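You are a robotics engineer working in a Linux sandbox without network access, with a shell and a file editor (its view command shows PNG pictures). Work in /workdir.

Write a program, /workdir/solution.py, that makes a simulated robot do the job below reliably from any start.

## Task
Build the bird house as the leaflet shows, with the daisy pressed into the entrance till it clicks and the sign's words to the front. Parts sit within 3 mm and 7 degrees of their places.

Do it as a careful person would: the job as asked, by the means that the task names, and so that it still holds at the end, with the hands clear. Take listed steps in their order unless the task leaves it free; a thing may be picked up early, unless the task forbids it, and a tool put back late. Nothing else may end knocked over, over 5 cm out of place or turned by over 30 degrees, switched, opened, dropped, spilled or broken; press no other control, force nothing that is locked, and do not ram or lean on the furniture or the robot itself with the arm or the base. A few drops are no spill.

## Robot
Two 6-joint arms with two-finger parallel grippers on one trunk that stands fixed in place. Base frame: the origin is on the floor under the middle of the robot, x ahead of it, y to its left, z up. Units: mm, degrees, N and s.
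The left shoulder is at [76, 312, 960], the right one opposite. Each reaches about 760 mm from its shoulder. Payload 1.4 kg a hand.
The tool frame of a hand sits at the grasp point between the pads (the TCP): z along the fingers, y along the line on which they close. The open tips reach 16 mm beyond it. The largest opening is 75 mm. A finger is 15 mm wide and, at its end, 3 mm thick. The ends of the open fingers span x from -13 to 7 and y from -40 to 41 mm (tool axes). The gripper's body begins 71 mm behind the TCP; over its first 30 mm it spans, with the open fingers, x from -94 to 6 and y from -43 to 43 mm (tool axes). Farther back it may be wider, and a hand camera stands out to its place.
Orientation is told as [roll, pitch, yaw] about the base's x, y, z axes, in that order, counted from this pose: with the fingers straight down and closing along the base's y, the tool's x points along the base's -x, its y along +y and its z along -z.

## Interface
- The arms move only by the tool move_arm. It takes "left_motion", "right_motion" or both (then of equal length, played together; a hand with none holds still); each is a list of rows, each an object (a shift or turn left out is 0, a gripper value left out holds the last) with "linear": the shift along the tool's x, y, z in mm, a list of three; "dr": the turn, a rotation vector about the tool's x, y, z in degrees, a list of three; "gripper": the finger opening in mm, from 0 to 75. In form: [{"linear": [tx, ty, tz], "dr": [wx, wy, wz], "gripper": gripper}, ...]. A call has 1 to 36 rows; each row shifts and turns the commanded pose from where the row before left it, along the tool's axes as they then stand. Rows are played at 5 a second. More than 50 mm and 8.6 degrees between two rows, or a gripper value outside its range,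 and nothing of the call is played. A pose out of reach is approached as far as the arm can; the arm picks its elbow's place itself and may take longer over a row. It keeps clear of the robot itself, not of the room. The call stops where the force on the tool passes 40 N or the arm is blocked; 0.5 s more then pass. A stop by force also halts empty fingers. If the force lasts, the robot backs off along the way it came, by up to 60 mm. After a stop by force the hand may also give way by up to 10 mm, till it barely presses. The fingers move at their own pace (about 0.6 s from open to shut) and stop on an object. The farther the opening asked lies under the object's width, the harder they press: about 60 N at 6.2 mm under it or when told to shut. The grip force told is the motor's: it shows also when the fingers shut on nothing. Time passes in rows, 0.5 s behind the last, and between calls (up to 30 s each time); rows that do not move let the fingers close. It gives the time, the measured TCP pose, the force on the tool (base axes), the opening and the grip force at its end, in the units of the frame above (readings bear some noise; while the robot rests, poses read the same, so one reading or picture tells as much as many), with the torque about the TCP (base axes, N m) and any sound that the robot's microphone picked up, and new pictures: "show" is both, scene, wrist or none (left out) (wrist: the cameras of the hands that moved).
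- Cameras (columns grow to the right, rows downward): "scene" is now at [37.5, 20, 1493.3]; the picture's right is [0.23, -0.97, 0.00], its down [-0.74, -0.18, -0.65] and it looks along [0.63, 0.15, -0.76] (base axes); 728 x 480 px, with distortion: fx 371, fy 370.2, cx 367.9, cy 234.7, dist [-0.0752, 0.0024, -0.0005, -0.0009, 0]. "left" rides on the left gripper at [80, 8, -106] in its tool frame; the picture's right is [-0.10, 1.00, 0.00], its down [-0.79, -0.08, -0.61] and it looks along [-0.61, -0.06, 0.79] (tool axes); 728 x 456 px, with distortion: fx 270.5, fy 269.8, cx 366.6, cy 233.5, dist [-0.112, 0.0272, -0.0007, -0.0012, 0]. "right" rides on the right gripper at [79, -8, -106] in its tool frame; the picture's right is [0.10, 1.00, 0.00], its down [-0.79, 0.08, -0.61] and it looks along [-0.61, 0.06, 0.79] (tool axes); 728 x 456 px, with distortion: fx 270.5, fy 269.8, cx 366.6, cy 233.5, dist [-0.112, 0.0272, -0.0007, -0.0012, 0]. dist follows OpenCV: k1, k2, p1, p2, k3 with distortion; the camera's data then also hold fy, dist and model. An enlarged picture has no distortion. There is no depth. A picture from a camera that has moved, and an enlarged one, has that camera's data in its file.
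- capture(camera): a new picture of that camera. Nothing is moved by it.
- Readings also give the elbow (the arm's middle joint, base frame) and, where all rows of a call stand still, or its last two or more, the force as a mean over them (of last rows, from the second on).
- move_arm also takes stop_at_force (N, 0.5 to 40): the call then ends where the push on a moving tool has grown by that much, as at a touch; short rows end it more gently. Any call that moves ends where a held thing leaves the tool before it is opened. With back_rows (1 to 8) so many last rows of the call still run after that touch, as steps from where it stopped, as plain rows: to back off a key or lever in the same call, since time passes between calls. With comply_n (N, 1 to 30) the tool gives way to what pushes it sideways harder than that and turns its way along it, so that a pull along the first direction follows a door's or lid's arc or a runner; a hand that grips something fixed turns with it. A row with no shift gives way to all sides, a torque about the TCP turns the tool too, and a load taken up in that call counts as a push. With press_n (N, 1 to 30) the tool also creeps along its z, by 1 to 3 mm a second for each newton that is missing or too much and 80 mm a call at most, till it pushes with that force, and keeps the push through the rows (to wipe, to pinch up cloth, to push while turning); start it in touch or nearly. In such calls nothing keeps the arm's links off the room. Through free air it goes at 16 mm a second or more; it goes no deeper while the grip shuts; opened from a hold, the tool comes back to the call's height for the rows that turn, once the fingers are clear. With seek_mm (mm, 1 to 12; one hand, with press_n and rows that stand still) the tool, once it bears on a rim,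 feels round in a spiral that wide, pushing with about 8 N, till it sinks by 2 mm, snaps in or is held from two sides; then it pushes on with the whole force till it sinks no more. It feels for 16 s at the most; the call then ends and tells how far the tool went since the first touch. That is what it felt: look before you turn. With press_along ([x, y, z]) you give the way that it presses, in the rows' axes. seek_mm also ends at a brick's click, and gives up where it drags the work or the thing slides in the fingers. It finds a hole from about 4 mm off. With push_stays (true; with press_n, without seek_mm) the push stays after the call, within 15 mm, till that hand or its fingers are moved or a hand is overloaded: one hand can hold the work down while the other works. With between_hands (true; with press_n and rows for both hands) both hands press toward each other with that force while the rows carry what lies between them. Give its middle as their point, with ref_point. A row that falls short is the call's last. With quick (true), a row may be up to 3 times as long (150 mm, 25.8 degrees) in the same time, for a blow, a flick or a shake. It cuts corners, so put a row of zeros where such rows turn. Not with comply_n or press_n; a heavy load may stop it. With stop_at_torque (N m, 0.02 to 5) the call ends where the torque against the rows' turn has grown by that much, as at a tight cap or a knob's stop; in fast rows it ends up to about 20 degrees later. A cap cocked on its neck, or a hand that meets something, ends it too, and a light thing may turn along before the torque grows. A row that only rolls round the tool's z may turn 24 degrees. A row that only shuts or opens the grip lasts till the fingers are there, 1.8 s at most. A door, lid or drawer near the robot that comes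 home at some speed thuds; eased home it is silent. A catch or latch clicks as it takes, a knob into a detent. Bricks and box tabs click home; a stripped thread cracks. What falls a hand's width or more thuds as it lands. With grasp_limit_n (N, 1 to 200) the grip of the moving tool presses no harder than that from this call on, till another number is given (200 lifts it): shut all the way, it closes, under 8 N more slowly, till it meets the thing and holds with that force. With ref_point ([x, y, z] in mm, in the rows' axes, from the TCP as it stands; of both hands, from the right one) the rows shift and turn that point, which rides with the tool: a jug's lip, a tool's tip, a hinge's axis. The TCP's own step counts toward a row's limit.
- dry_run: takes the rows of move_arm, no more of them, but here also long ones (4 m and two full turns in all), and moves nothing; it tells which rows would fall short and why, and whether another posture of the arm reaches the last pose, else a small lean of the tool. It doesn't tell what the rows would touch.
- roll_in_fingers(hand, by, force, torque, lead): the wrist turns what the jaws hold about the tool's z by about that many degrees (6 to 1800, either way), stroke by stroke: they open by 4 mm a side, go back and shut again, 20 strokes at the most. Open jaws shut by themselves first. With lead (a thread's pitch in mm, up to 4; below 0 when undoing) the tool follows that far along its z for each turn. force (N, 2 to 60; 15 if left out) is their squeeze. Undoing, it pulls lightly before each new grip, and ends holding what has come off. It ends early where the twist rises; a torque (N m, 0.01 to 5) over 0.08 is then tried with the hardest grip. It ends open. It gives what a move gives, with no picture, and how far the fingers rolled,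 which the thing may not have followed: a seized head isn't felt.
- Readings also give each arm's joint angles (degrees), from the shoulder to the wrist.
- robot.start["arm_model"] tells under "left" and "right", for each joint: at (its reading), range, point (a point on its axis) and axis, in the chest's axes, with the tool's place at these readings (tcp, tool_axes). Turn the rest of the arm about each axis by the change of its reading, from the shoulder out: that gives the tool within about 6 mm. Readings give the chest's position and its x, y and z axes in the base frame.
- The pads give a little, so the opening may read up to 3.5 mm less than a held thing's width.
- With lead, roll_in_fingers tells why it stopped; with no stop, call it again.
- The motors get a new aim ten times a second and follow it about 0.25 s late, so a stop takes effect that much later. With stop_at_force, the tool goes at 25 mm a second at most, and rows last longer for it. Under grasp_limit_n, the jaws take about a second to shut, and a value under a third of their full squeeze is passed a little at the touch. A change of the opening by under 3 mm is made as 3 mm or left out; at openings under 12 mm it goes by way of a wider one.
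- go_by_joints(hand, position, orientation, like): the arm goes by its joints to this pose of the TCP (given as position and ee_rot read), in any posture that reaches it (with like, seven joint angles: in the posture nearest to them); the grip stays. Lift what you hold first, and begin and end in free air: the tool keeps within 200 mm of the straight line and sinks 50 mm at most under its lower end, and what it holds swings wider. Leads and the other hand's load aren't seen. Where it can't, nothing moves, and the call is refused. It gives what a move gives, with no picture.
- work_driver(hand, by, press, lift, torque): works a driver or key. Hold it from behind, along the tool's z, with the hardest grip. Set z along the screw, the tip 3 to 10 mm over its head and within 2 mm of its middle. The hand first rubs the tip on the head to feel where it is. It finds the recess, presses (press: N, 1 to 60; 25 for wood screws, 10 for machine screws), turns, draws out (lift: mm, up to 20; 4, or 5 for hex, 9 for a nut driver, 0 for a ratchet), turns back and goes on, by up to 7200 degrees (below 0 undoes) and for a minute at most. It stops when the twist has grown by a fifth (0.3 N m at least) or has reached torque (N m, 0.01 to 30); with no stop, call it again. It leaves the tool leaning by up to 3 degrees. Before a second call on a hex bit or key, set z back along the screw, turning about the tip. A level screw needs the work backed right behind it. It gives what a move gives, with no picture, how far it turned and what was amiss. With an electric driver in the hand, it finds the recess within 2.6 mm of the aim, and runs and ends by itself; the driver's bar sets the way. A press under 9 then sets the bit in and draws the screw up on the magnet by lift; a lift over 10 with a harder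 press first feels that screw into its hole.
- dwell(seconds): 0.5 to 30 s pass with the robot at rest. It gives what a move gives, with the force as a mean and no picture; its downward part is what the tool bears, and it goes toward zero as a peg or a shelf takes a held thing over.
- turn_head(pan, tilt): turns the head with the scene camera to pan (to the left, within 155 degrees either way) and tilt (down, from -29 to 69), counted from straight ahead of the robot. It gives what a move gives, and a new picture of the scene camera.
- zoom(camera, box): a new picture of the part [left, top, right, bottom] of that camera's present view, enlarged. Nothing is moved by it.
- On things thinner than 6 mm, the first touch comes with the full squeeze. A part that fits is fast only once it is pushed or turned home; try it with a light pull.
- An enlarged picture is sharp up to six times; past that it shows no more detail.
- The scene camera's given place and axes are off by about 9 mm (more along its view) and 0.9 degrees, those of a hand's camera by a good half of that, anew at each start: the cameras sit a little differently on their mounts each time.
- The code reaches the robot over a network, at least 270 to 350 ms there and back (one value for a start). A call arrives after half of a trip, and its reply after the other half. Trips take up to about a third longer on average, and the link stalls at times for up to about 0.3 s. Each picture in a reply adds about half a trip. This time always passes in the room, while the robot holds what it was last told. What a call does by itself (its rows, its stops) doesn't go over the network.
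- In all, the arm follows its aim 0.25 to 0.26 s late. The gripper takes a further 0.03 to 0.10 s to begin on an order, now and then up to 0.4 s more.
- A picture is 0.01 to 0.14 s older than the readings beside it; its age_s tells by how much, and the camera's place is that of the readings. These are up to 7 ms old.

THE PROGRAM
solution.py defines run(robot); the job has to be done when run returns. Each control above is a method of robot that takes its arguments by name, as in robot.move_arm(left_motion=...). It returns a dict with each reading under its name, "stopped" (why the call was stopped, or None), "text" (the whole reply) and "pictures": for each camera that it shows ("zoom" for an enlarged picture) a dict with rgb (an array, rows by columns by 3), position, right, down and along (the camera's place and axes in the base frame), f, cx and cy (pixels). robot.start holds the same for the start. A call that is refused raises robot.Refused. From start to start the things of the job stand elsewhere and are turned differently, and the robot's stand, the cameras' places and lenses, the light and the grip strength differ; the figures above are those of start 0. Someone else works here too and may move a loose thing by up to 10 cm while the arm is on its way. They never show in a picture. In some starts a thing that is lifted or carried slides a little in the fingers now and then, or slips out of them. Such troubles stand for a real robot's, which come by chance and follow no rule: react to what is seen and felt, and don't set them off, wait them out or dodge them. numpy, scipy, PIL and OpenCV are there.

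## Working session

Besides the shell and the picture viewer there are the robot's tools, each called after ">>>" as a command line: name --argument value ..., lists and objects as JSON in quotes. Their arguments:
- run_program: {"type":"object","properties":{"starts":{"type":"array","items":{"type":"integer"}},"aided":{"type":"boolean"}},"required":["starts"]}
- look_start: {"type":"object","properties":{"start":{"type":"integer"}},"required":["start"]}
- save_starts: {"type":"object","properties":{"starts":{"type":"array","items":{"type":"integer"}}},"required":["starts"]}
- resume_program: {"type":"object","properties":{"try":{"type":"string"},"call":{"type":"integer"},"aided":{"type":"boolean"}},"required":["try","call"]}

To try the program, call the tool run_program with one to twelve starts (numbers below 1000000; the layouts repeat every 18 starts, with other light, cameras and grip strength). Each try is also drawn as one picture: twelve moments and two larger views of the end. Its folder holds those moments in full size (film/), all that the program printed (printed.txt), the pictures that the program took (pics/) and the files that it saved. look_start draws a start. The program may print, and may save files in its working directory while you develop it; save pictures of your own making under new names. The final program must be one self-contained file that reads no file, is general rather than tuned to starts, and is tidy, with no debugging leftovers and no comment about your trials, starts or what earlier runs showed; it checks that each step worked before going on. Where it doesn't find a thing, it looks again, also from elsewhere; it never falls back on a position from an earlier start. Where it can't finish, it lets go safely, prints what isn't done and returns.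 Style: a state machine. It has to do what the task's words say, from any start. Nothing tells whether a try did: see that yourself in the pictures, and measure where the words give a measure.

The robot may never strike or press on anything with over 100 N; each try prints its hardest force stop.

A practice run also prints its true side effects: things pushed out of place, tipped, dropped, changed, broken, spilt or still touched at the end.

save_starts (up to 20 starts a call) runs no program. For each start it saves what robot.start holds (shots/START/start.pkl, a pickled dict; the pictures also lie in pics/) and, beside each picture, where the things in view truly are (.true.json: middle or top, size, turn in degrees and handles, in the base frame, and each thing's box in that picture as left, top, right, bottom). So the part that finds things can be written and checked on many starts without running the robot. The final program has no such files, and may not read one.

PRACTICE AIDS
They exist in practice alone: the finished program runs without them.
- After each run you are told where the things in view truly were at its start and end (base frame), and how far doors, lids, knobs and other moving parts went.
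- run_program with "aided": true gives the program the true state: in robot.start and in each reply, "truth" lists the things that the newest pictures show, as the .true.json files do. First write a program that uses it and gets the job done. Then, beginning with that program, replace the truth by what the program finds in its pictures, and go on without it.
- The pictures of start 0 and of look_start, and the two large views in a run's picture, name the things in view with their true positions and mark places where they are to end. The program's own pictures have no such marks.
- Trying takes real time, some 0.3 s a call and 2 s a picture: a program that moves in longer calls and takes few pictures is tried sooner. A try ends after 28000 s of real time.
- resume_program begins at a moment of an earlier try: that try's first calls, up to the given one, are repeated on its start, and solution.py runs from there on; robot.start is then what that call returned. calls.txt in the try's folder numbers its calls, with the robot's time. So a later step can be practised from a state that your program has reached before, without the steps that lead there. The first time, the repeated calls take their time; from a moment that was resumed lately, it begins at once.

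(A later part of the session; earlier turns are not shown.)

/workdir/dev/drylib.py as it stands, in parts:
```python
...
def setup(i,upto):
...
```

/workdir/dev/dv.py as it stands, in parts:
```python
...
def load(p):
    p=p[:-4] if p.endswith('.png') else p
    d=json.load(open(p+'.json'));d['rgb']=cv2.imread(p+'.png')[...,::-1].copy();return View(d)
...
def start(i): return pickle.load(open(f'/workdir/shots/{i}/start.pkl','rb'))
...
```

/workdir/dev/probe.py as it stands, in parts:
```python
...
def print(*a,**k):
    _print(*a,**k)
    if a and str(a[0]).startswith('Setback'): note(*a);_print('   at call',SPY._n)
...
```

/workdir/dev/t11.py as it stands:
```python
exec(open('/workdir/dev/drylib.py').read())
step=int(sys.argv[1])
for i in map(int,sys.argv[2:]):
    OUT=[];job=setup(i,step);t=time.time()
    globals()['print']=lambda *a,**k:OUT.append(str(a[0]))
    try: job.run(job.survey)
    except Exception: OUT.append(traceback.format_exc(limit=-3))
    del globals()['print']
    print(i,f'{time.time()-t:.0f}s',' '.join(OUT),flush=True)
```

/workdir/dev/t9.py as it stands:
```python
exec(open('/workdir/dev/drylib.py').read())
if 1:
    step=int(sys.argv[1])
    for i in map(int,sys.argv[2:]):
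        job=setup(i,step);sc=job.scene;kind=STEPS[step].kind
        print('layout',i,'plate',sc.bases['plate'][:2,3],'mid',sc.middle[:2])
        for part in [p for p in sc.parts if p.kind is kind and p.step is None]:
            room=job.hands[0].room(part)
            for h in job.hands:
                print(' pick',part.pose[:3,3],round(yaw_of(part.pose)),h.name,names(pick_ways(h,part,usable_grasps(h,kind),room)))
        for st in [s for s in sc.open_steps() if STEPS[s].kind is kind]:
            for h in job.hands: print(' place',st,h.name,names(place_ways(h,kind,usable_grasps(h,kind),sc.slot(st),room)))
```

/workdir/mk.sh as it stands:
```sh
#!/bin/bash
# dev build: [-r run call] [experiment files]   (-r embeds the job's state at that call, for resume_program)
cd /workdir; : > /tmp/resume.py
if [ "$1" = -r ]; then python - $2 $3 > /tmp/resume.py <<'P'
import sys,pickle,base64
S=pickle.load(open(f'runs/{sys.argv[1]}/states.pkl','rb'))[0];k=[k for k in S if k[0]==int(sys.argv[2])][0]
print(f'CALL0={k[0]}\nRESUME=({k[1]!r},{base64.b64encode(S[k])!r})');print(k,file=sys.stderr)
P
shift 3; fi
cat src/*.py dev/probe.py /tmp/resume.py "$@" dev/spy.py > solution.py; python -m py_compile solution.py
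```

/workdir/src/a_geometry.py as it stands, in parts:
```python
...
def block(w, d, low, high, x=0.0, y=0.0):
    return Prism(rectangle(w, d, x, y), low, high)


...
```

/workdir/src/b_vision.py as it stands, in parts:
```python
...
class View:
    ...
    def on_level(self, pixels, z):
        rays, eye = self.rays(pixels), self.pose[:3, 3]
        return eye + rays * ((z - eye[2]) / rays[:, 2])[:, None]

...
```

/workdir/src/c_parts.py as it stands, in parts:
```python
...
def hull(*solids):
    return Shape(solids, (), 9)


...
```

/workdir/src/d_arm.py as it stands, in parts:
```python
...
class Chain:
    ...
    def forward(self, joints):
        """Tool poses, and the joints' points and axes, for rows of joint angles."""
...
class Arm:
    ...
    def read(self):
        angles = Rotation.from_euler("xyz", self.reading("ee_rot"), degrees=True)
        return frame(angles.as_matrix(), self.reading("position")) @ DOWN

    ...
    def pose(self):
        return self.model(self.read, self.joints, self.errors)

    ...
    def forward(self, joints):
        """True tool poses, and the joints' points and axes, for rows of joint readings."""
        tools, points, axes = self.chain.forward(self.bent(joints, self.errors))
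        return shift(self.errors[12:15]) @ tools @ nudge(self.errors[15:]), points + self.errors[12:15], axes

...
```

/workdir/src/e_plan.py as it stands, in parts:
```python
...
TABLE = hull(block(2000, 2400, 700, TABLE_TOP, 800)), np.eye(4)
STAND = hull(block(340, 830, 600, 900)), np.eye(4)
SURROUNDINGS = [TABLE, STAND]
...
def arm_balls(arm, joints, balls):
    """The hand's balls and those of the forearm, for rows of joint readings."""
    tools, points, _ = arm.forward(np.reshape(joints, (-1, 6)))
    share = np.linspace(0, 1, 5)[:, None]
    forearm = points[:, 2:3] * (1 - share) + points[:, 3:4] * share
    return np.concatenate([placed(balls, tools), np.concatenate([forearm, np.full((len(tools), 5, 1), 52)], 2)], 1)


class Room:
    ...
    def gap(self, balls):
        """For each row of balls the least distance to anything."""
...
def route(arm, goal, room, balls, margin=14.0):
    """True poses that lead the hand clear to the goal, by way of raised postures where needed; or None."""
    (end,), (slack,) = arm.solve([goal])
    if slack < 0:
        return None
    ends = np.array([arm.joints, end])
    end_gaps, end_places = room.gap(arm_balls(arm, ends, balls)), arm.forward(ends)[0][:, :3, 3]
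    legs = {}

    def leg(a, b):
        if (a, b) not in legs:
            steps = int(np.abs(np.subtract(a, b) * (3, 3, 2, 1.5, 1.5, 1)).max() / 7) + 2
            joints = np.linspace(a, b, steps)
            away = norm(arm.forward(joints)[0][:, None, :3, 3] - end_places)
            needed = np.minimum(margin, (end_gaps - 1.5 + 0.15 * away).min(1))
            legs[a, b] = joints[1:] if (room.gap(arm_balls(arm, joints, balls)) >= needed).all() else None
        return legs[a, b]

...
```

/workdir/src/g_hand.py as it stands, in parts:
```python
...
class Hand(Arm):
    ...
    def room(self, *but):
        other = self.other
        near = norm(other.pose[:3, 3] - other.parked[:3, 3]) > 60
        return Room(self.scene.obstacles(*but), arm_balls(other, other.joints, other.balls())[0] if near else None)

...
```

View /workdir/dev/v.png

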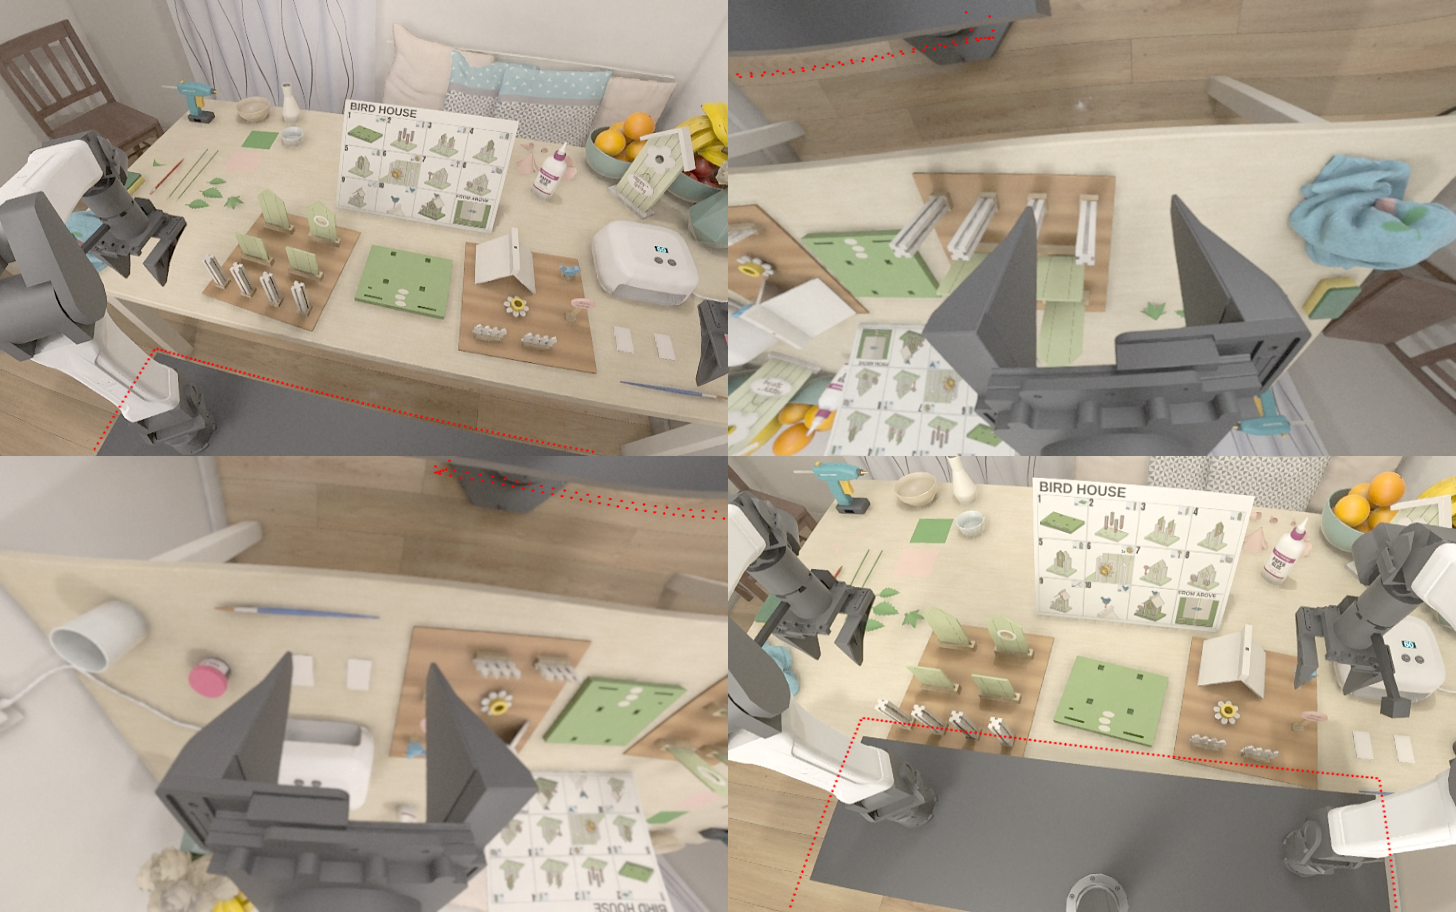

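```bash
cd /workdir; cat > dev/t13.py <<'E'
exec(open('/workdir/dev/dv.py').read())
st=start(3);print(np.array(st['arm_model']['left']['point']).round(0),st['chest position'])
v=load('shots/3/pics/000_scene');print(v.pose[:3,3])
for z in (860,880,893,900,920):
    print(z,v.on_level([(135,296),(662,356),(84,446),(178,356),(585,410),(370,465)],z).round(0).tolist())
for i in (0,3,5,9):
  for c in ('left','right'):
    w=load(f'shots/{i}/pics/000_{c}');print(i,c,w.pose[:3,3].round(0))
im=np.uint8(255*(v.rgb[...,::-1]/255)**0.5);cv2.imwrite('dev/v.png',cv2.resize(im[240:],None,fx=2,fy=2,interpolation=cv2.INTER_CUBIC))
E
python dev/t13.py
```

```text
[[ 60. 300. -41.]
 [ 77. 311.   0.]
 [ 77. 311.   0.]
 [ 97. 323. 263.]
 [310. 458. 248.]
 [344. 479. 174.]
 [311. 459. 139.]] [0.0, -0.1, 959.9]
[  20.3    8.5 1473.1]
860 [[145.0, 426.0, 860.0], [154.0, -460.0, 860.0], [-92.0, 422.0, 860.0], [60.0, 318.0, 860.0], [59.0, -320.0, 860.0], [-49.0, -4.0, 860.0]]
880 [[141.0, 412.0, 880.0], [149.0, -445.0, 880.0], [-89.0, 409.0, 880.0], [59.0, 308.0, 880.0], [58.0, -309.0, 880.0], [-46.0, -3.0, 880.0]]
893 [[138.0, 403.0, 893.0], [146.0, -435.0, 893.0], [-86.0, 400.0, 893.0], [58.0, 301.0, 893.0], [57.0, -302.0, 893.0], [-45.0, -3.0, 893.0]]
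900 [[137.0, 399.0, 900.0], [145.0, -430.0, 900.0], [-85.0, 395.0, 900.0], [58.0, 298.0, 900.0], [57.0, -299.0, 900.0], [-44.0, -3.0, 900.0]]
920 [[133.0, 385.0, 920.0], [141.0, -414.0, 920.0], [-81.0, 382.0, 920.0], [56.0, 287.0, 920.0], [55.0, -288.0, 920.0], [-42.0, -2.0, 920.0]]
0 left [ 177.  479. 1076.]
0 right [ 188. -459. 1097.]
3 left [ 187.  468. 1075.]
3 right [ 227. -309. 1076.]
5 left [ 262.  265. 1106.]
5 right [ 242.  -96. 1076.]
9 left [ 195.  456. 1073.]
9 right [ 228. -137. 1077.]
```

View /workdir/dev/v.png

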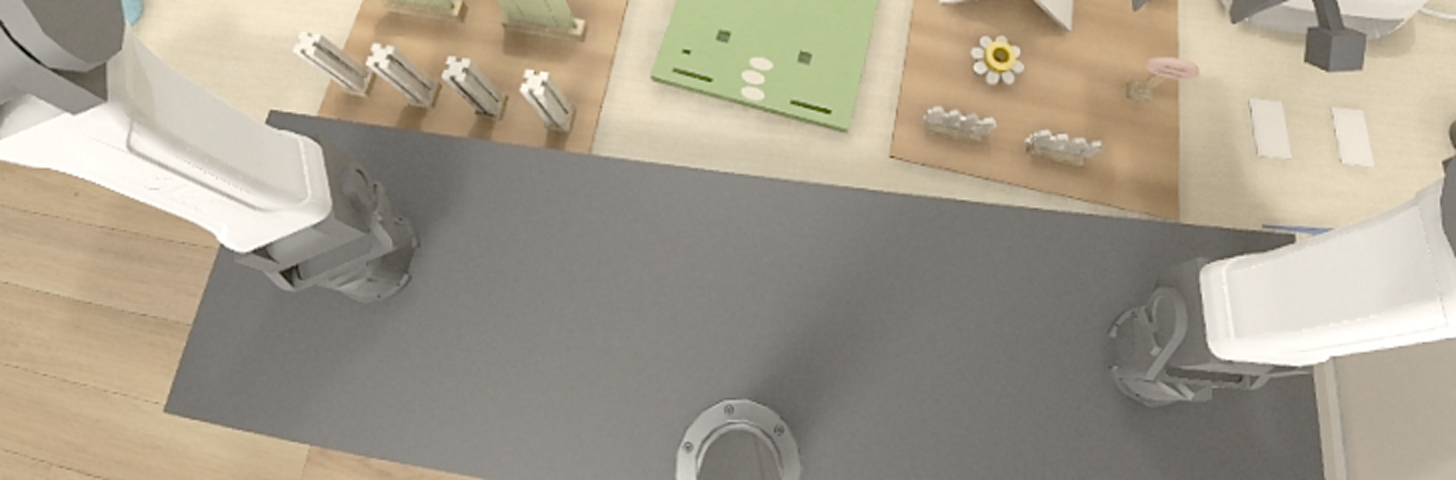

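```bash
cd /workdir; python - <<'E'
p='src/e_plan.py';s=open(p).read()
s=s.replace("STAND = hull(block(340, 830, 600, 900)), np.eye(4)","STAND = hull(block(300, 856, 600, 896)), np.eye(4)")
s=s.replace('''    if slack < 0:
        return None
    ends = np.array([arm.joints, end])
    end_gaps, end_places = room.gap(arm_balls(arm, ends, balls)), arm.forward(ends)[0][:, :3, 3]
''','''    ends = np.array([arm.joints, end])
    end_gaps, end_places = room.gap(arm_balls(arm, ends, balls)), arm.forward(ends)[0][:, :3, 3]
    if slack < 0 or end_gaps[1] < -4:
        return None
''')
open(p,'w').write(s)
E
./mk.sh
export OMP_NUM_THREADS=1; (timeout 560 python dev/t11.py 8 1 3 13 4 6 12 15 16 17 > /tmp/a0 2>&1 &) 
```

```text
(no output)
```

>>> run_program --starts '[0]'

```text
start 0: the program ran to its end; ended at 1468 s after 824 calls; force stops 0; side effects: none; picture: runs/020_start0/film.png
truly, at the start (base frame, mm): lawn plate middle [487.0, 36.0, 758.0], turned -91.0 degrees; corner post middle [377.0, 444.0, 812.0], turned -96.0 degrees; corner post middle [370.0, 374.0, 812.0], turned -96.0 degrees; corner post middle [362.0, 304.0, 812.0], turned -96.0 degrees; corner post middle [355.0, 235.0, 812.0], turned -96.0 degrees; side wall middle [462.0, 395.0, 806.0], turned -96.0 degrees; side wall middle [449.0, 265.0, 806.0], turned -96.0 degrees; plain gable middle [572.0, 384.0, 833.0], turned -96.0 degrees; entrance gable middle [558.0, 254.0, 833.0], turned -96.0 degrees; pitched roof middle [573.0, -189.0, 802.0], turned -89.0 degrees; picket fence middle [382.0, -154.0, 782.0], turned -89.0 degrees; picket fence middle [385.0, -254.0, 782.0], turned -89.0 degrees; garden sign middle [467.0, -332.0, 800.0], turned -89.0 degrees; wooden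 bird middle [582.0, -333.0, 779.0], turned -89.0 degrees; daisy ring middle [467.0, -214.0, 768.0], turned -94.0 degrees; art brush middle [340.0, -540.0, 755.0], turned -90.0 degrees
truly, at the end (base frame, mm): lawn plate middle [427.0, 48.0, 758.0], turned -88.0 degrees; corner post middle [408.0, 5.0, 811.0], turned -91.0 degrees; corner post middle [490.0, 92.0, 811.0], turned -179.0 degrees; corner post middle [492.0, 8.0, 811.0], turned -88.0 degrees; corner post middle [406.0, 90.0, 811.0], turned -88.0 degrees; side wall middle [448.0, 90.0, 816.0], turned -178.0 degrees; side wall middle [451.0, 6.0, 816.0], turned -179.0 degrees; plain gable middle [491.0, 49.0, 843.0], turned -88.0 degrees; entrance gable middle [407.0, 48.0, 843.0], turned -89.0 degrees; pitched roof middle [450.0, 49.0, 900.0], turned -89.0 degrees; picket fence middle [357.0, 106.0, 780.0], turned -89.0 degrees; picket fence middle [361.0, -14.0, 780.0], turned -88.0 degrees; garden sign middle [378.0, 120.0, 798.0], turned -89.0 degrees; wooden bird middle [585.0, -332.0, 779.0], turned -89.0 degrees; daisy ring middle [402.0, 48.0, 850.0], turned 91.0 degrees; art brush middle [340.0, -540.0, 755.0], turned -90.0 degrees
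Setback: the sign is not where it was.
   at call 517
Setback: the sign is not where it was.
   at call 524
Setback: the sign is not where it was.
   at call 531
Setback: the sign is not where it was.
   at call 538
Setback: the sign is not where it was.
   at call 545
Setback: the sign is not where it was.
   at call 552
Setback: the sign is not where it was.
   at call 559
Setback: the sign is not where it was.
   at call 566
Setback: the sign is not where it was.
   at call 573
Setback: the plate or board is not where it was.
   at call 755
Setback: no roof is to be seen.
   at call 768
Setback: no roof is to be seen.
   at call 775
Setback: no roof is to be seen.
   at call 782
Setback: no roof is to be seen.
   at call 789
Setback: no roof is to be seen.
   at call 796
Setback: no roof is to be seen.
   at call 803
Setback: no roof is to be seen.
   at call 810
Setback: no roof is to be seen.
   at call 817
Setback: no roof is to be seen.
   at call 824
Not done: roof, bird
cpu 145.083895093 calls 824 t 1462.7
```

View /workdir/runs/020_start0/film.png

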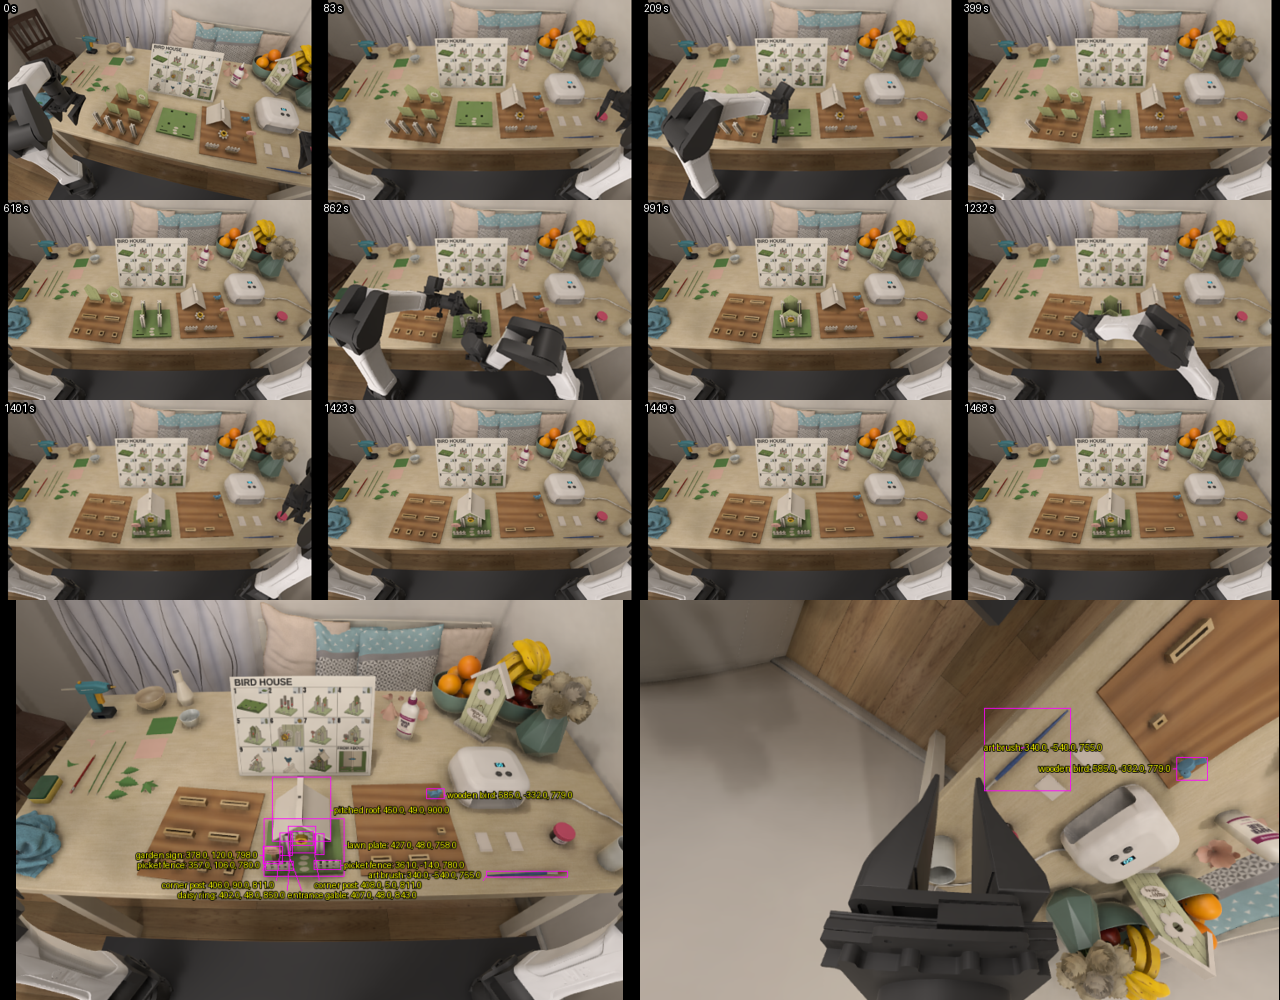

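```bash
cd /workdir; cat /tmp/a0; awk '$1!="#"{n=$1} $1=="#"{print n, $0}' runs/020_start0/spy.txt | grep -v -E "survey|# (steady|carry|insert|release|check|choose|recover)" | cut -c1-150 | head -220
```

```text
1 31s dai:R30/-10 ent:L4/70 sig:R48/50 fen:R5/40 fen:L64/40 NOWAY@grasp Setback: the left arm finds no clear way. fen:L64/40 NOWAY@grasp Setback: the left arm finds no clear way. Not done:
3 23s dai:R30/-20 ent:L4/70 sig:R6/10 fen:R5/30 fen:R64/40 fen:R5/30 roo:R14/30 bir:R53/30 The bird house is built.
13 34s dai:R30/-10 ent:L4/70 sig:R6/0 fen:R5/30 fen:R64/40 NOWAY@park Setback: the right arm finds no clear way. fen:R5/30 roo:R14/30 Setback: the bird cannot be brought to its place. Setback: the bird cannot be brought to its place. Not done:
4 38s dai:R30/-10 ent:L4/70 sig:R6/10 fen:R5/40 fen:R64/40 NOWAY@park Setback: the right arm finds no clear way. fen:R5/30 roo:R14/30 bir:R53/40 The bird house is built.
6 34s dai:R30/-20 ent:L4/70 sig:R6/10 fen:R5/30 fen:R64/40 NOWAY@park Setback: the right arm finds no clear way. fen:R5/30 roo:R14/30 bir:R53/30 The bird house is built.
12 63s dai:R30/-20 ent:L4/70 sig:L6/60 fen:R64/-35 fen:R5/30 roo:R14/30 bir:R14/40 The bird house is built.
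15 27s dai:R30/-10 ent:L4/70 sig:L6/60 fen:R5/40 fen:L64/40 NOWAY@grasp Setback: the left arm finds no clear way. fen:L64/40 NOWAY@grasp Setback: the left arm finds no clear way. Not done:
16 33s dai:R30/-10 ent:L4/70 sig:R6/10 fen:R5/30 fen:R64/40 NOWAY@park Setback: the right arm finds no clear way. fen:R5/30 roo:R14/30 bir:R53/30 The bird house is built.
17 28s dai:R30/-10 ent:L4/70 sig:R6/10 fen:R5/30 fen:R64/40 NOWAY@park Setback: the right arm finds no clear way. fen:R5/30 roo:R14/30 bir:R14/40 The bird house is built.
22 # take_bearings None None
35 # take_bearings None None
50 # pick post 3
60 #   mouth [[-0.8, 0.2, 46.0]] rot [ 0.4  0.2 -0.2] lag [-0.9 -1.   0.2]
64 #   mouth [[0.7, -0.7, 10.9]] rot [ 0.1  0.2 -0.2] lag [0.2 0.2 1.8]
68 #   mouth [[1.0, -0.6, 5.1]] rot [-0.1 -0.1  0.1] lag [0.9 0.7 2.1]
69 #   lead -2.6 -> [ 0.1 -0.1 -2.4 -0.1 -0.2  0.1]
70 #   lead -5.5 -> [ 0.5  0.2 -5.  -0.1 -0.2  0.1]
74 #   push_home [ 0.2  0.   0.1 -0.1 -0.4  0. ]
78 #   seat True [-0.3  0.1 -0.9 -0.1  0.6 -0.2]
83 # turn_plate post 3
102 # turn_plate post 3
122 # pick post 0
132 #   mouth [[-3.8, 1.7, 45.0]] rot [ 0.   0.9 -0.3] lag [ 0.3 -3.6 -0. ]
136 #   mouth [[2.5, -0.8, 10.6]] rot [ 0.  -0.4  0.2] lag [ 1.1 -1.5  0.9]
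140 #   mouth [[-0.9, 0.2, -0.1]] rot [0.2 0.2 0. ] lag [-1.3 -1.7 -1.8]
144 #   mouth [[-1.2, -0.4, 3.5]] rot [ 0.1  0.3 -0.4] lag [-1.3 -1.6 -1.6]
145 #   lead -2.6 -> [ 0.2 -1.5 -1.  -0.4 -0.1 -0.1]
146 #   lead -5.5 -> [ 0.3 -1.4 -1.  -0.4 -0.1 -0. ]
150 #   mouth [[-0.7, -0.5, 2.0]] rot [-0.  -0.1  0.1] lag [-2.7 -1.2 -2.5]
151 #   lead -2.6 -> [ 1.  -1.3  1.  -0.3 -0.4  0. ]
155 #   mouth [[0.7, -1.5, 4.7]] rot [-0.3 -0.3 -0. ] lag [-1.  -0.7 -1.1]
156 #   lead -2.6 -> [ 0.7 -0.8  0.2 -0.  -0.3  0. ]
160 #   mouth [[-0.4, 1.0, 3.9]] rot [ 0.4  0.1 -0. ] lag [-1.5 -1.6 -1.2]
161 #   lead -2.6 -> [ 0.7 -2.5  0.9 -0.2 -0.2 -0.2]
165 #   mouth [[-0.3, -0.5, 5.0]] rot [-0.2  0.1 -0.2] lag [-1.8 -0.1  0.1]
166 #   lead -2.6 -> [ 0.8 -0.3 -1.4 -0.  -0.2  0. ]
167 #   lead -5.5 -> [ 2.1  0.9 -2.8 -0.1 -0.3  0.2]
171 #   mouth [[1.9, 0.6, 6.7]] rot [ 0.  -0.2  0.1] lag [ 0.8 -0.8  0.2]
175 #   mouth [[0.7, 1.4, 2.3]] rot [ 0.  -0.2  0.1] lag [ 0.7 -1.6  0.6]
176 #   lead -2.6 -> [-0.5  0.1 -1.   0.1  0.2  0. ]
177 #   lead -5.5 -> [ 0.3 -0.3 -3.2 -0.   0.   0. ]
182 #   push_home [ 0.5  0.4  1.7  0.   0.2 -0. ]
186 #   seat True [-0.1 -0.2 -0.4  0.1 -0.1  0.1]
192 # pick post 1
203 #   mouth [[-0.1, 4.1, 45.6]] rot [0.8 0.1 0.3] lag [-0.7 -3.3  0.1]
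207 #   mouth [[1.6, -2.2, 13.0]] rot [-0.2 -0.4 -0.5] lag [ 1.7 -2.   1.9]
211 #   mouth [[-0.5, -1.4, 2.8]] rot [-0.5  0.7 -0.8] lag [ 1.8 -1.8  1.6]
212 #   lead -2.6 -> [ 0.3  1.5 -0.3  0.1  0.2  0.2]
216 #   mouth [[1.7, 1.8, 4.0]] rot [0.1 0.2 0.3] lag [ 2.8 -2.2  1.6]
217 #   lead -2.6 -> [ 0.   0.3 -3.1 -0.3 -0.   0.1]
218 #   lead -5.5 -> [-0.4 -0.5 -6.8 -0.3 -0.  -0. ]
222 #   push_home [-0.1 -1.2  0.8 -0.2 -0.7 -0.3]
226 #   seat True [-0.2 -0.1 -0.2 -0.1  0.2  0.4]
231 # pick post 2
243 #   mouth [[0.6, 3.3, 44.4]] rot [0.3 0.5 0.1] lag [ 1.2 -1.9  0. ]
247 #   mouth [[1.6, -0.4, 12.3]] rot [-0.   0.1 -0.3] lag [ 2.4 -1.7  0.8]
251 #   mouth [[-0.9, -0.3, 3.2]] rot [-0.2  0.2 -0.1] lag [ 1.6 -2.2  1.7]
252 #   lead -2.6 -> [ 1.  -0.4 -2.7  0.1 -0.3  0.1]
253 #   lead -5.5 -> [ 0.8  0.4 -6.2  0.2 -0.2  0.1]
257 #   push_home [ 1.1 -0.2 -0.4  0.2 -0.4  0. ]
261 #   seat True [ 0.7  0.2 -0.   0.  -0.4 -0.6]
267 # pick side wall 4
277 #   mouth [[-0.7, 2.5, 44.7], [-0.7, 2.9, 44.3]] rot [0.3 0.3 0.3] lag [-0.1 -2.9 -0.5]
281 #   mouth [[1.4, 0.9, 6.1], [1.4, 1.4, 5.8]] rot [0.6 0.3 0.4] lag [-1.3 -2.6 -3.9]
282 #   lead -2.6 -> [-0.3  0.2 -2.2 -0.1  0.2  0. ]
283 #   lead -5.5 -> [-0.4 -0.6 -3.9 -0.2  0.1 -0. ]
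300 #   push_home [-0.3 -0.2  0.2 -0.4 -0.3 -0.1]
304 #   seat True [-0.1 -0.   0.   0.2 -0.7 -0.7]
310 # pick side wall 5
322 #   mouth [[0.5, 1.8, 40.7], [0.5, 2.1, 40.2]] rot [0.5 0.5 0.2] lag [-1.7 -2.8 -6.1]
326 #   mouth [[1.4, 0.7, 13.9], [1.4, 0.4, 13.9]] rot [ 0.1  0.  -0.2] lag [-0.2 -1.2 -3.4]
330 #   mouth [[-0.6, 1.0, 2.8], [-0.6, 0.9, 2.7]] rot [-0.1  0.  -0. ] lag [-0.9 -1.6 -4. ]
331 #   lead -2.6 -> [ 0.8 -0.5  0.6 -0.4 -0.4 -0.1]
335 #   mouth [[0.1, -1.1, 6.9], [0.1, -1.3, 7.2]] rot [-0.2 -0.2 -0.1] lag [ 0.5 -1.4 -0.7]
336 #   lead -2.6 -> [-0.4 -1.  -3.3 -0.3 -0.2 -0.2]
337 #   lead -5.5 -> [ 0.7 -0.7 -5.3 -0.3 -0.3 -0.1]
349 #   push_home [ 0.2 -1.2  1.  -0.3 -0.9  0. ]
353 #   seat True [-0.1 -0.   0.1  0.1 -0.9 -0.3]
359 # pick plain gable 6
370 #   mouth [[2.4, 1.9, 44.7], [2.4, 1.5, 45.4]] rot [-0.1 -0.6 -0.3] lag [-0.9 -1.2 -0.9]
374 #   mouth [[0.1, -0.2, 6.5], [0.1, -0.3, 7.1]] rot [ 0.1 -0.5 -0.1] lag [-1.9  0.1 -4. ]
375 #   lead -2.6 -> [-0.6  0.6 -3.9  0.2 -0.  -0.2]
376 #   lead -5.5 -> [-0.2  0.8 -6.8  0.3 -0.1 -0.1]
390 #   push_home [-0.2  0.5  1.8 -0.4  0.4 -0.1]
394 #   seat True [ 0.1  0.3  0.  -0.3 -0.2 -0. ]
399 # pick entrance gable 7
414 #   mouth [[-1.6, 0.0, 48.3], [-1.6, -0.2, 47.6]] rot [ 2.2  0.6 -0.2] lag [-0.1 -0.5 -0.2]
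418 #   mouth [[1.3, 0.0, 9.4], [1.3, -0.1, 8.7]] rot [-0.1  0.5 -0.2] lag [-0.7  1.  -1.7]
422 #   mouth [[1.1, 0.1, 3.9], [1.1, -0.1, 4.4]] rot [ 0.  -0.4 -0.2] lag [-0.6  1.3 -1.4]
423 #   lead -2.6 -> [ 0.3 -0.4 -0.  -0.2 -0.1  0.2]
427 #   mouth [[-1.1, -1.0, 3.0], [-1.1, -0.8, 2.8]] rot [-0.5  0.2  0.2] lag [-1.7  1.8 -1.6]
428 #   lead -2.6 -> [-0.4  0.8 -2.3  0.  -0.1  0.2]
429 #   lead -5.5 -> [ 0.   1.2 -4.3  0.1 -0.2  0.2]
443 #   push_home [-0.6 -0.2  1.4  0.5 -0.5 -0.2]
447 #   seat True [-0.3 -0.1  0.5  0.2  0.  -0.5]
452 # pick daisy 8
474 #   mouth [[-1.5, 1.1, 29.8]] rot [ 1.1 -0.9  7.4] lag [-0.4  2.2  1.3]
478 #   mouth [[1.2, 1.5, 11.5]] rot [ 1.3 -0.5 -0.3] lag [ 0.1 -0.1  1.9]
482 #   mouth [[-0.5, 0.3, 2.9]] rot [-0.3 -0.1  0. ] lag [-0.   0.3  1.1]
483 #   lead -2.6 -> [ 0.3  0.6 -0.4 -0.2 -0.3  0.1]
487 #   mouth [[-0.1, 0.1, 3.8]] rot [-0.2 -0.  -0.2] lag [-0.8  0.4  1.1]
488 #   lead -2.6 -> [ 0.6 -0.5 -1.5 -0.2 -0.  -0.2]
489 #   lead -5.5 -> [ 0.4 -0.9 -5.  -0.2 -0.  -0.2]
508 #   seat True [ 0.6 -0.3 -0.3 -0.7 -0.5  0.9]
514 # pick sign 9
517 # Setback: the sign is not where it was.
521 # pick sign 9
524 # Setback: the sign is not where it was.
528 # pick sign 9
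531 # Setback: the sign is not where it was.
535 # pick sign 9
538 # Setback: the sign is not where it was.
542 # pick sign 9
545 # Setback: the sign is not where it was.
549 # pick sign 9
552 # Setback: the sign is not where it was.
556 # pick sign 9
559 # Setback: the sign is not where it was.
563 # pick sign 9
566 # Setback: the sign is not where it was.
570 # pick sign 9
573 # Setback: the sign is not where it was.
577 # pick sign 9
588 #   mouth [[1.3, -6.5, 44.6]] rot [-0.7 -0.4 -0.4] lag [0.1 0.5 3.5]
592 #   mouth [[-0.9, 2.5, 12.3]] rot [0.1 0.2 0.3] lag [ 2.2 -0.1  3.3]
596 #   mouth [[2.1, 1.6, 3.3]] rot [-0.  -0.1 -0.1] lag [1.9 0.9 2.9]
600 #   mouth [[1.0, 1.7, 2.1]] rot [ 0.  -0.3 -0.4] lag [1.8 1.3 1.5]
604 #   mouth [[0.2, -0.0, 3.5]] rot [0.2 0.3 0.2] lag [1.6 1.5 1.7]
605 #   lead -2.6 -> [-0.1  0.1 -1.4 -0.1 -0.1  0. ]
606 #   lead -5.5 -> [-0.1  0.4 -2.6  0.  -0.1  0.1]
610 #   mouth [[0.2, 0.0, 3.7]] rot [-0.  -0.1  0. ] lag [1.8 1.7 1.9]
611 #   lead -2.6 -> [-0.2  0.3  0.1  0.1 -0.   0.1]
615 #   mouth [[-0.9, 0.5, 1.8]] rot [ 0.1 -0.   0. ] lag [3.2 1.6 1.4]
616 #   lead -2.6 -> [-0.2 -0.2 -0.1  0.2  0.1 -0.1]
620 #   mouth [[0.0, -0.1, 1.3]] rot [ 0.1  0.1 -0.1] lag [3.  1.1 2.6]
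621 #   lead -2.6 -> [ 0.3  0.2 -2.5  0.2  0.1 -0.1]
622 #   lead -5.5 -> [ 0.1  0.3 -5.9  0.2  0.  -0.1]
626 #   push_home [ 0.3  0.6  2.9  0.5 -0.1 -0.1]
630 #   seat True [ 0.3 -0.2  0.1 -1.   0.2 -0.1]
635 # pick fence 10
647 #   mouth [[-3.4, 0.6, 47.7], [-3.4, 0.7, 46.3]] rot [0.1 2.1 0.2] lag [-0.4  1.6  2. ]
651 #   mouth [[0.2, -0.5, 11.0], [0.2, -0.1, 10.7]] rot [-0.   0.5  0.5] lag [0.4 0.8 2.5]
655 #   mouth [[1.0, 0.1, 3.3], [1.0, 0.0, 3.3]] rot [ 0.4  0.  -0.1] lag [-0.1 -0.2  2.8]
656 #   lead -2.6 -> [ 0.4  0.1 -1.9  0.  -0.3 -0.1]
657 #   lead -5.5 -> [ 0.2  0.  -2.9  0.  -0.3  0. ]
661 #   mouth [[0.2, -0.3, 3.1], [0.2, -0.3, 3.3]] rot [-0.1 -0.3 -0. ] lag [-1.1 -0.8  2.7]
662 #   lead -2.6 -> [-0.4 -0.5  1.3  0.   0.  -0.3]
666 #   mouth [[-0.2, -0.0, 0.5], [-0.2, -0.2, 0.3]] rot [ 0.1  0.3 -0.3] lag [-0.3  0.   2.1]
667 #   lead -2.6 -> [-0.3 -0.7 -0.2 -0.   0.1 -0.2]
671 #   mouth [[0.0, -0.2, 2.2], [0.0, -0.3, 2.5]] rot [-0.2 -0.4 -0.2] lag [0.2 0.1 2.4]
672 #   lead -2.6 -> [-0.8 -0.6 -2.6 -0.   0.1  0.2]
673 #   lead -5.5 -> [-0.  -0.2 -5.6 -0.   0.1  0.3]
677 #   push_home [ 0.5 -0.5  2.3 -0.3  0.1  0.6]
681 #   seat True [ 0.5 -0.   0.3 -1.7 -0.  -0.2]
686 # pick fence 11
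698 #   mouth [[-2.5, 0.3, 44.1], [-2.5, 0.7, 43.9]] rot [0.3 0.4 0.6] lag [-4.5 -2.5 -1.7]
702 #   mouth [[1.0, -1.7, 14.3], [1.0, -1.7, 14.2]] rot [-0.2  0.1 -0.1] lag [-0.3 -0.6  1.4]
706 #   mouth [[0.7, 0.2, 3.6], [0.7, -0.2, 3.6]] rot [-0.3 -0.1 -0.6] lag [-0.4 -0.4  1.4]
707 #   lead -2.6 -> [ 0.7  0.8 -0.7 -0.  -0.  -0. ]
708 #   lead -5.5 -> [-0.1  0.2 -4.2  0.   0.1 -0.2]
712 #   push_home [ 0.7  0.3  0.5 -0.2 -0.2 -0.7]
716 #   seat True [-0.3 -0.3  0.3  0.1  0.2  0.2]
722 # pick roof 12
734 #   mouth [[0.5, 5.7, 49.0], [-3.4, 5.6, 48.8]] rot [-0.2 -0.1  2.9] lag [0.5 1.3 6.3]
738 #   mouth [[3.8, -1.8, 6.6], [0.9, -1.9, 6.0]] rot [-0.5  0.8  2.1] lag [ 0.1 -0.4  3.8]
742 #   mouth [[-1.4, -1.6, 1.7], [-1.3, -1.6, 1.7]] rot [ 0.   0.2 -0.1] lag [-0.   0.7  2.1]
743 #   lead -2.6 -> [-0.9 -0.4 -2.1  0.1  0.1 -0.1]
744 #   lead -5.5 -> [-0.2 -0.5 -4.   0.  -0.  -0.1]
751 #   push_home [ 0.4 -1.8  1.9 -0.4 -0.1 -0.1]
755 # Setback: the plate or board is not where it was.
768 # Setback: no roof is to be seen.
775 # Setback: no roof is to be seen.
782 # Setback: no roof is to be seen.
789 # Setback: no roof is to be seen.
796 # Setback: no roof is to be seen.
803 # Setback: no roof is to be seen.
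810 # Setback: no roof is to be seen.
817 # Setback: no roof is to be seen.
824 # Setback: no roof is to be seen.
824 # give_up roof 12
```

```bash
cd /workdir; awk '($1>=514 && $1<=518)||($1>=577 && $1<=592)||($1>=724 && $1<=768)' runs/020_start0/vision.txt | cut -c1-170; python dev/show.py 020_start0 516 517 579 587 754 755
```

```text
514 post sup=0.86 n=92 d=[ 0.07 -0.06 -0.06  0.09  0.09  2.6 ] at=[417.7  91.5 764.9] yaw=4.0 up=1.00
514 post sup=0.90 n=96 d=[-0.04 -0.18 -0.06 -0.07  0.13  1.19] at=[504.2   9.9 765.4] yaw=2.4 up=1.00
514 post sup=0.90 n=65 d=[ 0.03 -0.25 -0.07  0.03  0.33 -1.41] at=[501.6  93.9 765.5] yaw=0.6 up=1.00
514 post sup=0.94 n=106 d=[ 0.02  0.22 -0.03  0.42 -0.12 -1.13] at=[420.9   7.8 765.4] yaw=-0.4 up=1.00
514 side wall sup=0.86 n=19 d=[-0.14 -0.02 -0.03  0.11 -0.27  0.09] at=[461.9   8.8 766. ] yaw=1.2 up=1.00
514 side wall sup=0.86 n=19 d=[-0.09 -0.01 -0.02  0.05 -0.1  -0.42] at=[459.4  92.8 766.1] yaw=1.1 up=1.00
514 plain gable sup=0.77 n=35 d=[-0.33  0.17 -0.15  0.25  0.05 -0.06] at=[502.4  51.9 765.9] yaw=91.7 up=1.00
514 entrance gable sup=0.84 n=46 d=[ 0.44  0.21 -0.02  0.18  0.53 -0.36] at=[419.   49.2 766.8] yaw=-89.0 up=1.00
514 daisy sup=0.85 n=283 d=[-0.91 -0.    0.28  0.    0.76  0.08] at=[417.   49.1 850. ] yaw=91.4 up=-0.01
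517 right sup=0.39 n=81 d=[ 4.28 -0.57 -1.85 -0.1   0.04 -0.25] at=[ 505.2 -237.6  754.2] yaw=-88.9 up=1.00
517 sign sup=0.24 n=147 d=[ 3.24  0.88  2.16  0.13 -0.29  0.27] at=[ 479.3 -333.5  769.9] yaw=-87.8 up=1.00
577 post sup=0.85 n=92 d=[ 0.08 -0.08 -0.06  0.09  0.09  2.58] at=[417.7  91.5 764.9] yaw=4.0 up=1.00
577 post sup=0.90 n=96 d=[-0.02 -0.2  -0.05 -0.07  0.13  1.1 ] at=[504.2   9.9 765.4] yaw=2.3 up=1.00
577 post sup=0.90 n=65 d=[ 0.03 -0.25 -0.07  0.03  0.33 -1.42] at=[501.6  93.9 765.5] yaw=0.6 up=1.00
577 post sup=0.94 n=106 d=[ 0.03  0.2  -0.03  0.42 -0.12 -1.19] at=[420.9   7.8 765.4] yaw=-0.4 up=1.00
577 side wall sup=0.86 n=19 d=[-0.15 -0.02 -0.03  0.11 -0.27  0.1 ] at=[461.9   8.8 766. ] yaw=1.2 up=1.00
577 side wall sup=0.85 n=19 d=[-0.11 -0.01 -0.03  0.05 -0.1  -0.42] at=[459.4  92.8 766.1] yaw=1.1 up=1.00
577 plain gable sup=0.76 n=35 d=[-0.35  0.19 -0.14  0.25  0.05 -0.02] at=[502.4  51.9 765.9] yaw=91.7 up=1.00
577 entrance gable sup=0.84 n=46 d=[ 0.44  0.22 -0.02  0.19  0.52 -0.35] at=[419.   49.2 766.8] yaw=-89.0 up=1.00
577 daisy sup=0.85 n=283 d=[-0.91  0.02  0.28  0.06  0.75 -0.04] at=[417.   49.1 850. ] yaw=91.4 up=-0.01
580 right sup=0.39 n=80 d=[ 3.04  0.77 -1.11  0.06  0.06  0.01] at=[ 506.7 -236.2  754.9] yaw=-88.7 up=1.00
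580 sign sup=0.70 n=143 d=[ 1.99 -0.71 -3.82  0.49 -0.46  0.1 ] at=[ 477.7 -332.3  763.9] yaw=-88.0 up=1.00
588 sign sup=0.89 n=156 d=[ 0.53 -1.44  0.73 -0.84 -0.16 -0.21] at=[387.  121.2 825.5] yaw=-88.5 up=1.00
588 plate sup=0.92 n=86 d=[-0.66  2.95  3.23  0.13  0.24  0.17] at=[441.9  50.9 769.2] yaw=-88.1 up=1.00
592 sign sup=0.87 n=156 d=[ 0.47 -1.39  0.77 -0.76 -0.14 -0.14] at=[393.2 123.  790.6] yaw=-88.0 up=1.00
592 plate sup=0.83 n=154 d=[ 0.34 -1.42 -0.69 -0.18 -0.13 -0.21] at=[438.8  49.9 766.7] yaw=-88.3 up=1.00
725 right sup=0.81 n=50 d=[ 2.39 -0.31  0.29 -0.25 -0.16  0.25] at=[ 508.8 -235.3  756.3] yaw=-88.3 up=1.00
725 roof sup=0.65 n=121 d=[ 3.18 -1.91  1.55 -0.88  0.37  0.02] at=[ 588.3 -186.9  821.5] yaw=91.5 up=1.00
734 roof sup=0.66 n=194 d=[-0.13  0.58 -1.55  0.25 -0.22  0.05] at=[456.9  49.5 990.9] yaw=92.5 up=1.00
734 roof sup=0.66 n=194 d=[-0.14  0.53 -1.61  0.31 -0.22  0.03] at=[457.   49.5 990.8] yaw=92.4 up=1.00
734 plate sup=0.36 n=7 d=[ 0.41  0.66  0.12  0.   -0.01 -0.08] at=[439.6  49.8 766.1] yaw=-88.3 up=1.00
734 house sup=0.67 n=273 d=[-0.    1.56 -0.37 -0.07  0.23 -0.11] at=[440.5  50.2 765.6] yaw=-88.3 up=1.00
734 entrance gable sup=0.67 n=41 d=[-0.31  0.08  0.06 -0.33 -0.34 -0.51] at=[420.4  50.  766.5] yaw=-89.2 up=1.00
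734 plain gable sup=0.32 n=15 d=[ 0.01 -0.    0.01  0.02  0.02 -0.01] at=[504.2  52.2 765.6] yaw=91.6 up=1.00
738 roof sup=0.63 n=180 d=[-0.11  0.6  -1.44  0.08 -0.2   0.17] at=[463.2  52.  949.3] yaw=91.9 up=1.00
738 roof sup=0.63 n=181 d=[-0.12 -0.26 -1.72 -0.28 -0.21  0.12] at=[464.1  52.  949.1] yaw=91.8 up=1.00
738 plate sup=0.39 n=8 d=[ 1.4   0.29  0.08  0.02 -0.01 -0.06] at=[440.   48.9 765.7] yaw=-88.3 up=1.00
738 house sup=0.61 n=130 d=[ 0.55 -0.66  1.05 -0.12  0.49  0.06] at=[439.   49.7 766.7] yaw=-88.2 up=1.00
738 entrance gable sup=0.65 n=62 d=[-0.04 -0.01  0.03  0.01  0.02  0.02] at=[418.9  49.5 767.6] yaw=-89.0 up=1.00
738 plain gable sup=0.00 n=0 d=[ 0.  0.  0.  0.  0. -0.] at=[502.7  51.8 766.5] yaw=91.8 up=1.00
742 roof sup=0.62 n=176 d=[-0.11  0.68 -1.41  0.12 -0.17  0.23] at=[462.4  48.2 945.1] yaw=89.7 up=1.00
742 roof sup=0.62 n=176 d=[-0.12  0.68 -1.43  0.14 -0.17  0.23] at=[462.4  48.2 945.1] yaw=89.7 up=1.00
742 plate sup=0.26 n=5 d=[ 1.56  0.33 -0.21 -0.02 -0.07  0.2 ] at=[439.4  48.1 766.4] yaw=-88.0 up=1.00
742 house sup=0.58 n=140 d=[-0.29 -0.91  0.45 -0.04  0.06  0.04] at=[438.1  50.  767.1] yaw=-88.1 up=1.00
742 entrance gable sup=0.64 n=62 d=[ 0.03  0.01 -0.   -0.   -0.03  0.05] at=[418.   49.7 768.1] yaw=-88.9 up=1.00
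742 plain gable sup=0.00 n=0 d=[ 0.  0.  0.  0.  0. -0.] at=[501.8  52.1 766.9] yaw=91.8 up=1.00
755 plate sup=0.03 n=19 d=[-0.53  0.09  0.17  0.01  0.    0.01] at=[439.   50.7 766.2] yaw=-88.2 up=1.00
755 house sup=0.23 n=674 d=[-0.54 -0.58 -0.42 -0.24 -0.05 -0.2 ] at=[438.4  50.7 765.6] yaw=-88.4 up=1.00
759 plate sup=0.94 n=131 d=[ 0.03 -0.01 -0.    0.    0.   -0.02] at=[438.9  50.1 766. ] yaw=-88.2 up=1.00
759 left sup=0.86 n=259 d=[-0.    0.03  0.03  0.    0.   -0.01] at=[488.7 331.3 756. ] yaw=-95.9 up=1.00
759 right sup=0.85 n=147 d=[ 0.    0.06  0.02  0.   -0.   -0.01] at=[ 509.1 -232.9  756. ] yaw=-88.6 up=1.00
760 post sup=0.70 n=88 d=[ 0.15  0.02  0.02  0.08  0.67 -1.46] at=[417.7  91.6 765. ] yaw=-0.0 up=1.00
760 post sup=0.03 n=77 d=[-0.01 -0.02 -0.   -0.05 -0.07  0.03] at=[504.2  10.1 765.5] yaw=1.2 up=1.00
760 post sup=0.02 n=63 d=[ 0.02  0.02  0.01 -0.14  0.1  -0.27] at=[501.5  94.2 765.6] yaw=1.8 up=1.00
760 post sup=0.64 n=107 d=[ 0.02  0.18  0.02  0.26  0.27 -0.78] at=[420.9   7.7 765.5] yaw=0.0 up=1.00
760 side wall sup=0.03 n=19 d=[-0.01 -0.01 -0.    0.05 -0.02 -0.02] at=[462.1   8.8 766. ] yaw=1.1 up=1.00
760 side wall sup=0.03 n=20 d=[ 0.    0.    0.   -0.   -0.   -0.01] at=[459.5  92.8 766.1] yaw=1.5 up=1.00
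760 plain gable sup=0.06 n=36 d=[-0.01  0.   -0.    0.04 -0.06 -0.02] at=[502.6  52.2 766. ] yaw=91.7 up=1.00
760 entrance gable sup=0.25 n=47 d=[-0.05  0.16  0.06  0.2   0.01 -0.23] at=[419.   50.  766.9] yaw=-89.3 up=1.00
760 daisy sup=0.84 n=335 d=[-0.16  0.64  0.22  0.24  0.46 -0.  ] at=[417.   50.  850.1] yaw=91.8 up=-0.01
760 sign sup=0.92 n=164 d=[-0.11  0.71  0.04  1.85 -0.04 -0.74] at=[391.2 122.  766.1] yaw=-89.1 up=1.00
760 fence sup=0.85 n=218 d=[ 0.02 -0.3  -0.05  0.97 -0.14 -0.11] at=[369.4 108.5 766.2] yaw=91.5 up=1.00
760 fence sup=0.85 n=207 d=[ 0.56 -0.05 -0.14 -0.85 -0.56 -0.08] at=[373.2 -11.6 766.1] yaw=91.9 up=1.00
761 roof sup=0.28 n=83 d=[ 2.33 -0.9   0.52 -0.02  0.08 -0.17] at=[620.4  81.3 816.5] yaw=-0.2 up=1.00
762 roof sup=0.37 n=67 d=[ 4.38  0.66  0.99 -0.1   0.39 -0.32] at=[619.7  40.4 817. ] yaw=-0.3 up=1.00
763 roof sup=0.12 n=98 d=[ 0.75 -1.74  0.04  0.79 -0.24  6.54] at=[534.2  -6.5 816. ] yaw=141.5 up=1.00
764 roof sup=0.29 n=70 d=[-1.43  0.85 -0.35  0.1  -0.49  0.75] at=[656.2  66.2 815.7] yaw=0.7 up=1.00
765 roof sup=0.23 n=121 d=[-0.02 -0.01  0.13 -0.19  0.22  8.41] at=[ 242.2 -443.6  816.1] yaw=23.4 up=1.00
766 roof sup=0.41 n=80 d=[ 3.82 -2.28  1.25 -0.12 -0.39 -0.4 ] at=[729.6 -61.4 817.2] yaw=-0.4 up=1.00
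767 roof sup=0.26 n=134 d=[-7.43  0.1   0.27 -0.46  0.77 -0.29] at=[ 266.  -437.8  816.3] yaw=-0.3 up=1.00
768 roof sup=0.25 n=108 d=[-2.28 -2.42  0.55  0.28 -0.42  2.85] at=[663.8  71.8 816.6] yaw=152.8 up=1.00
```

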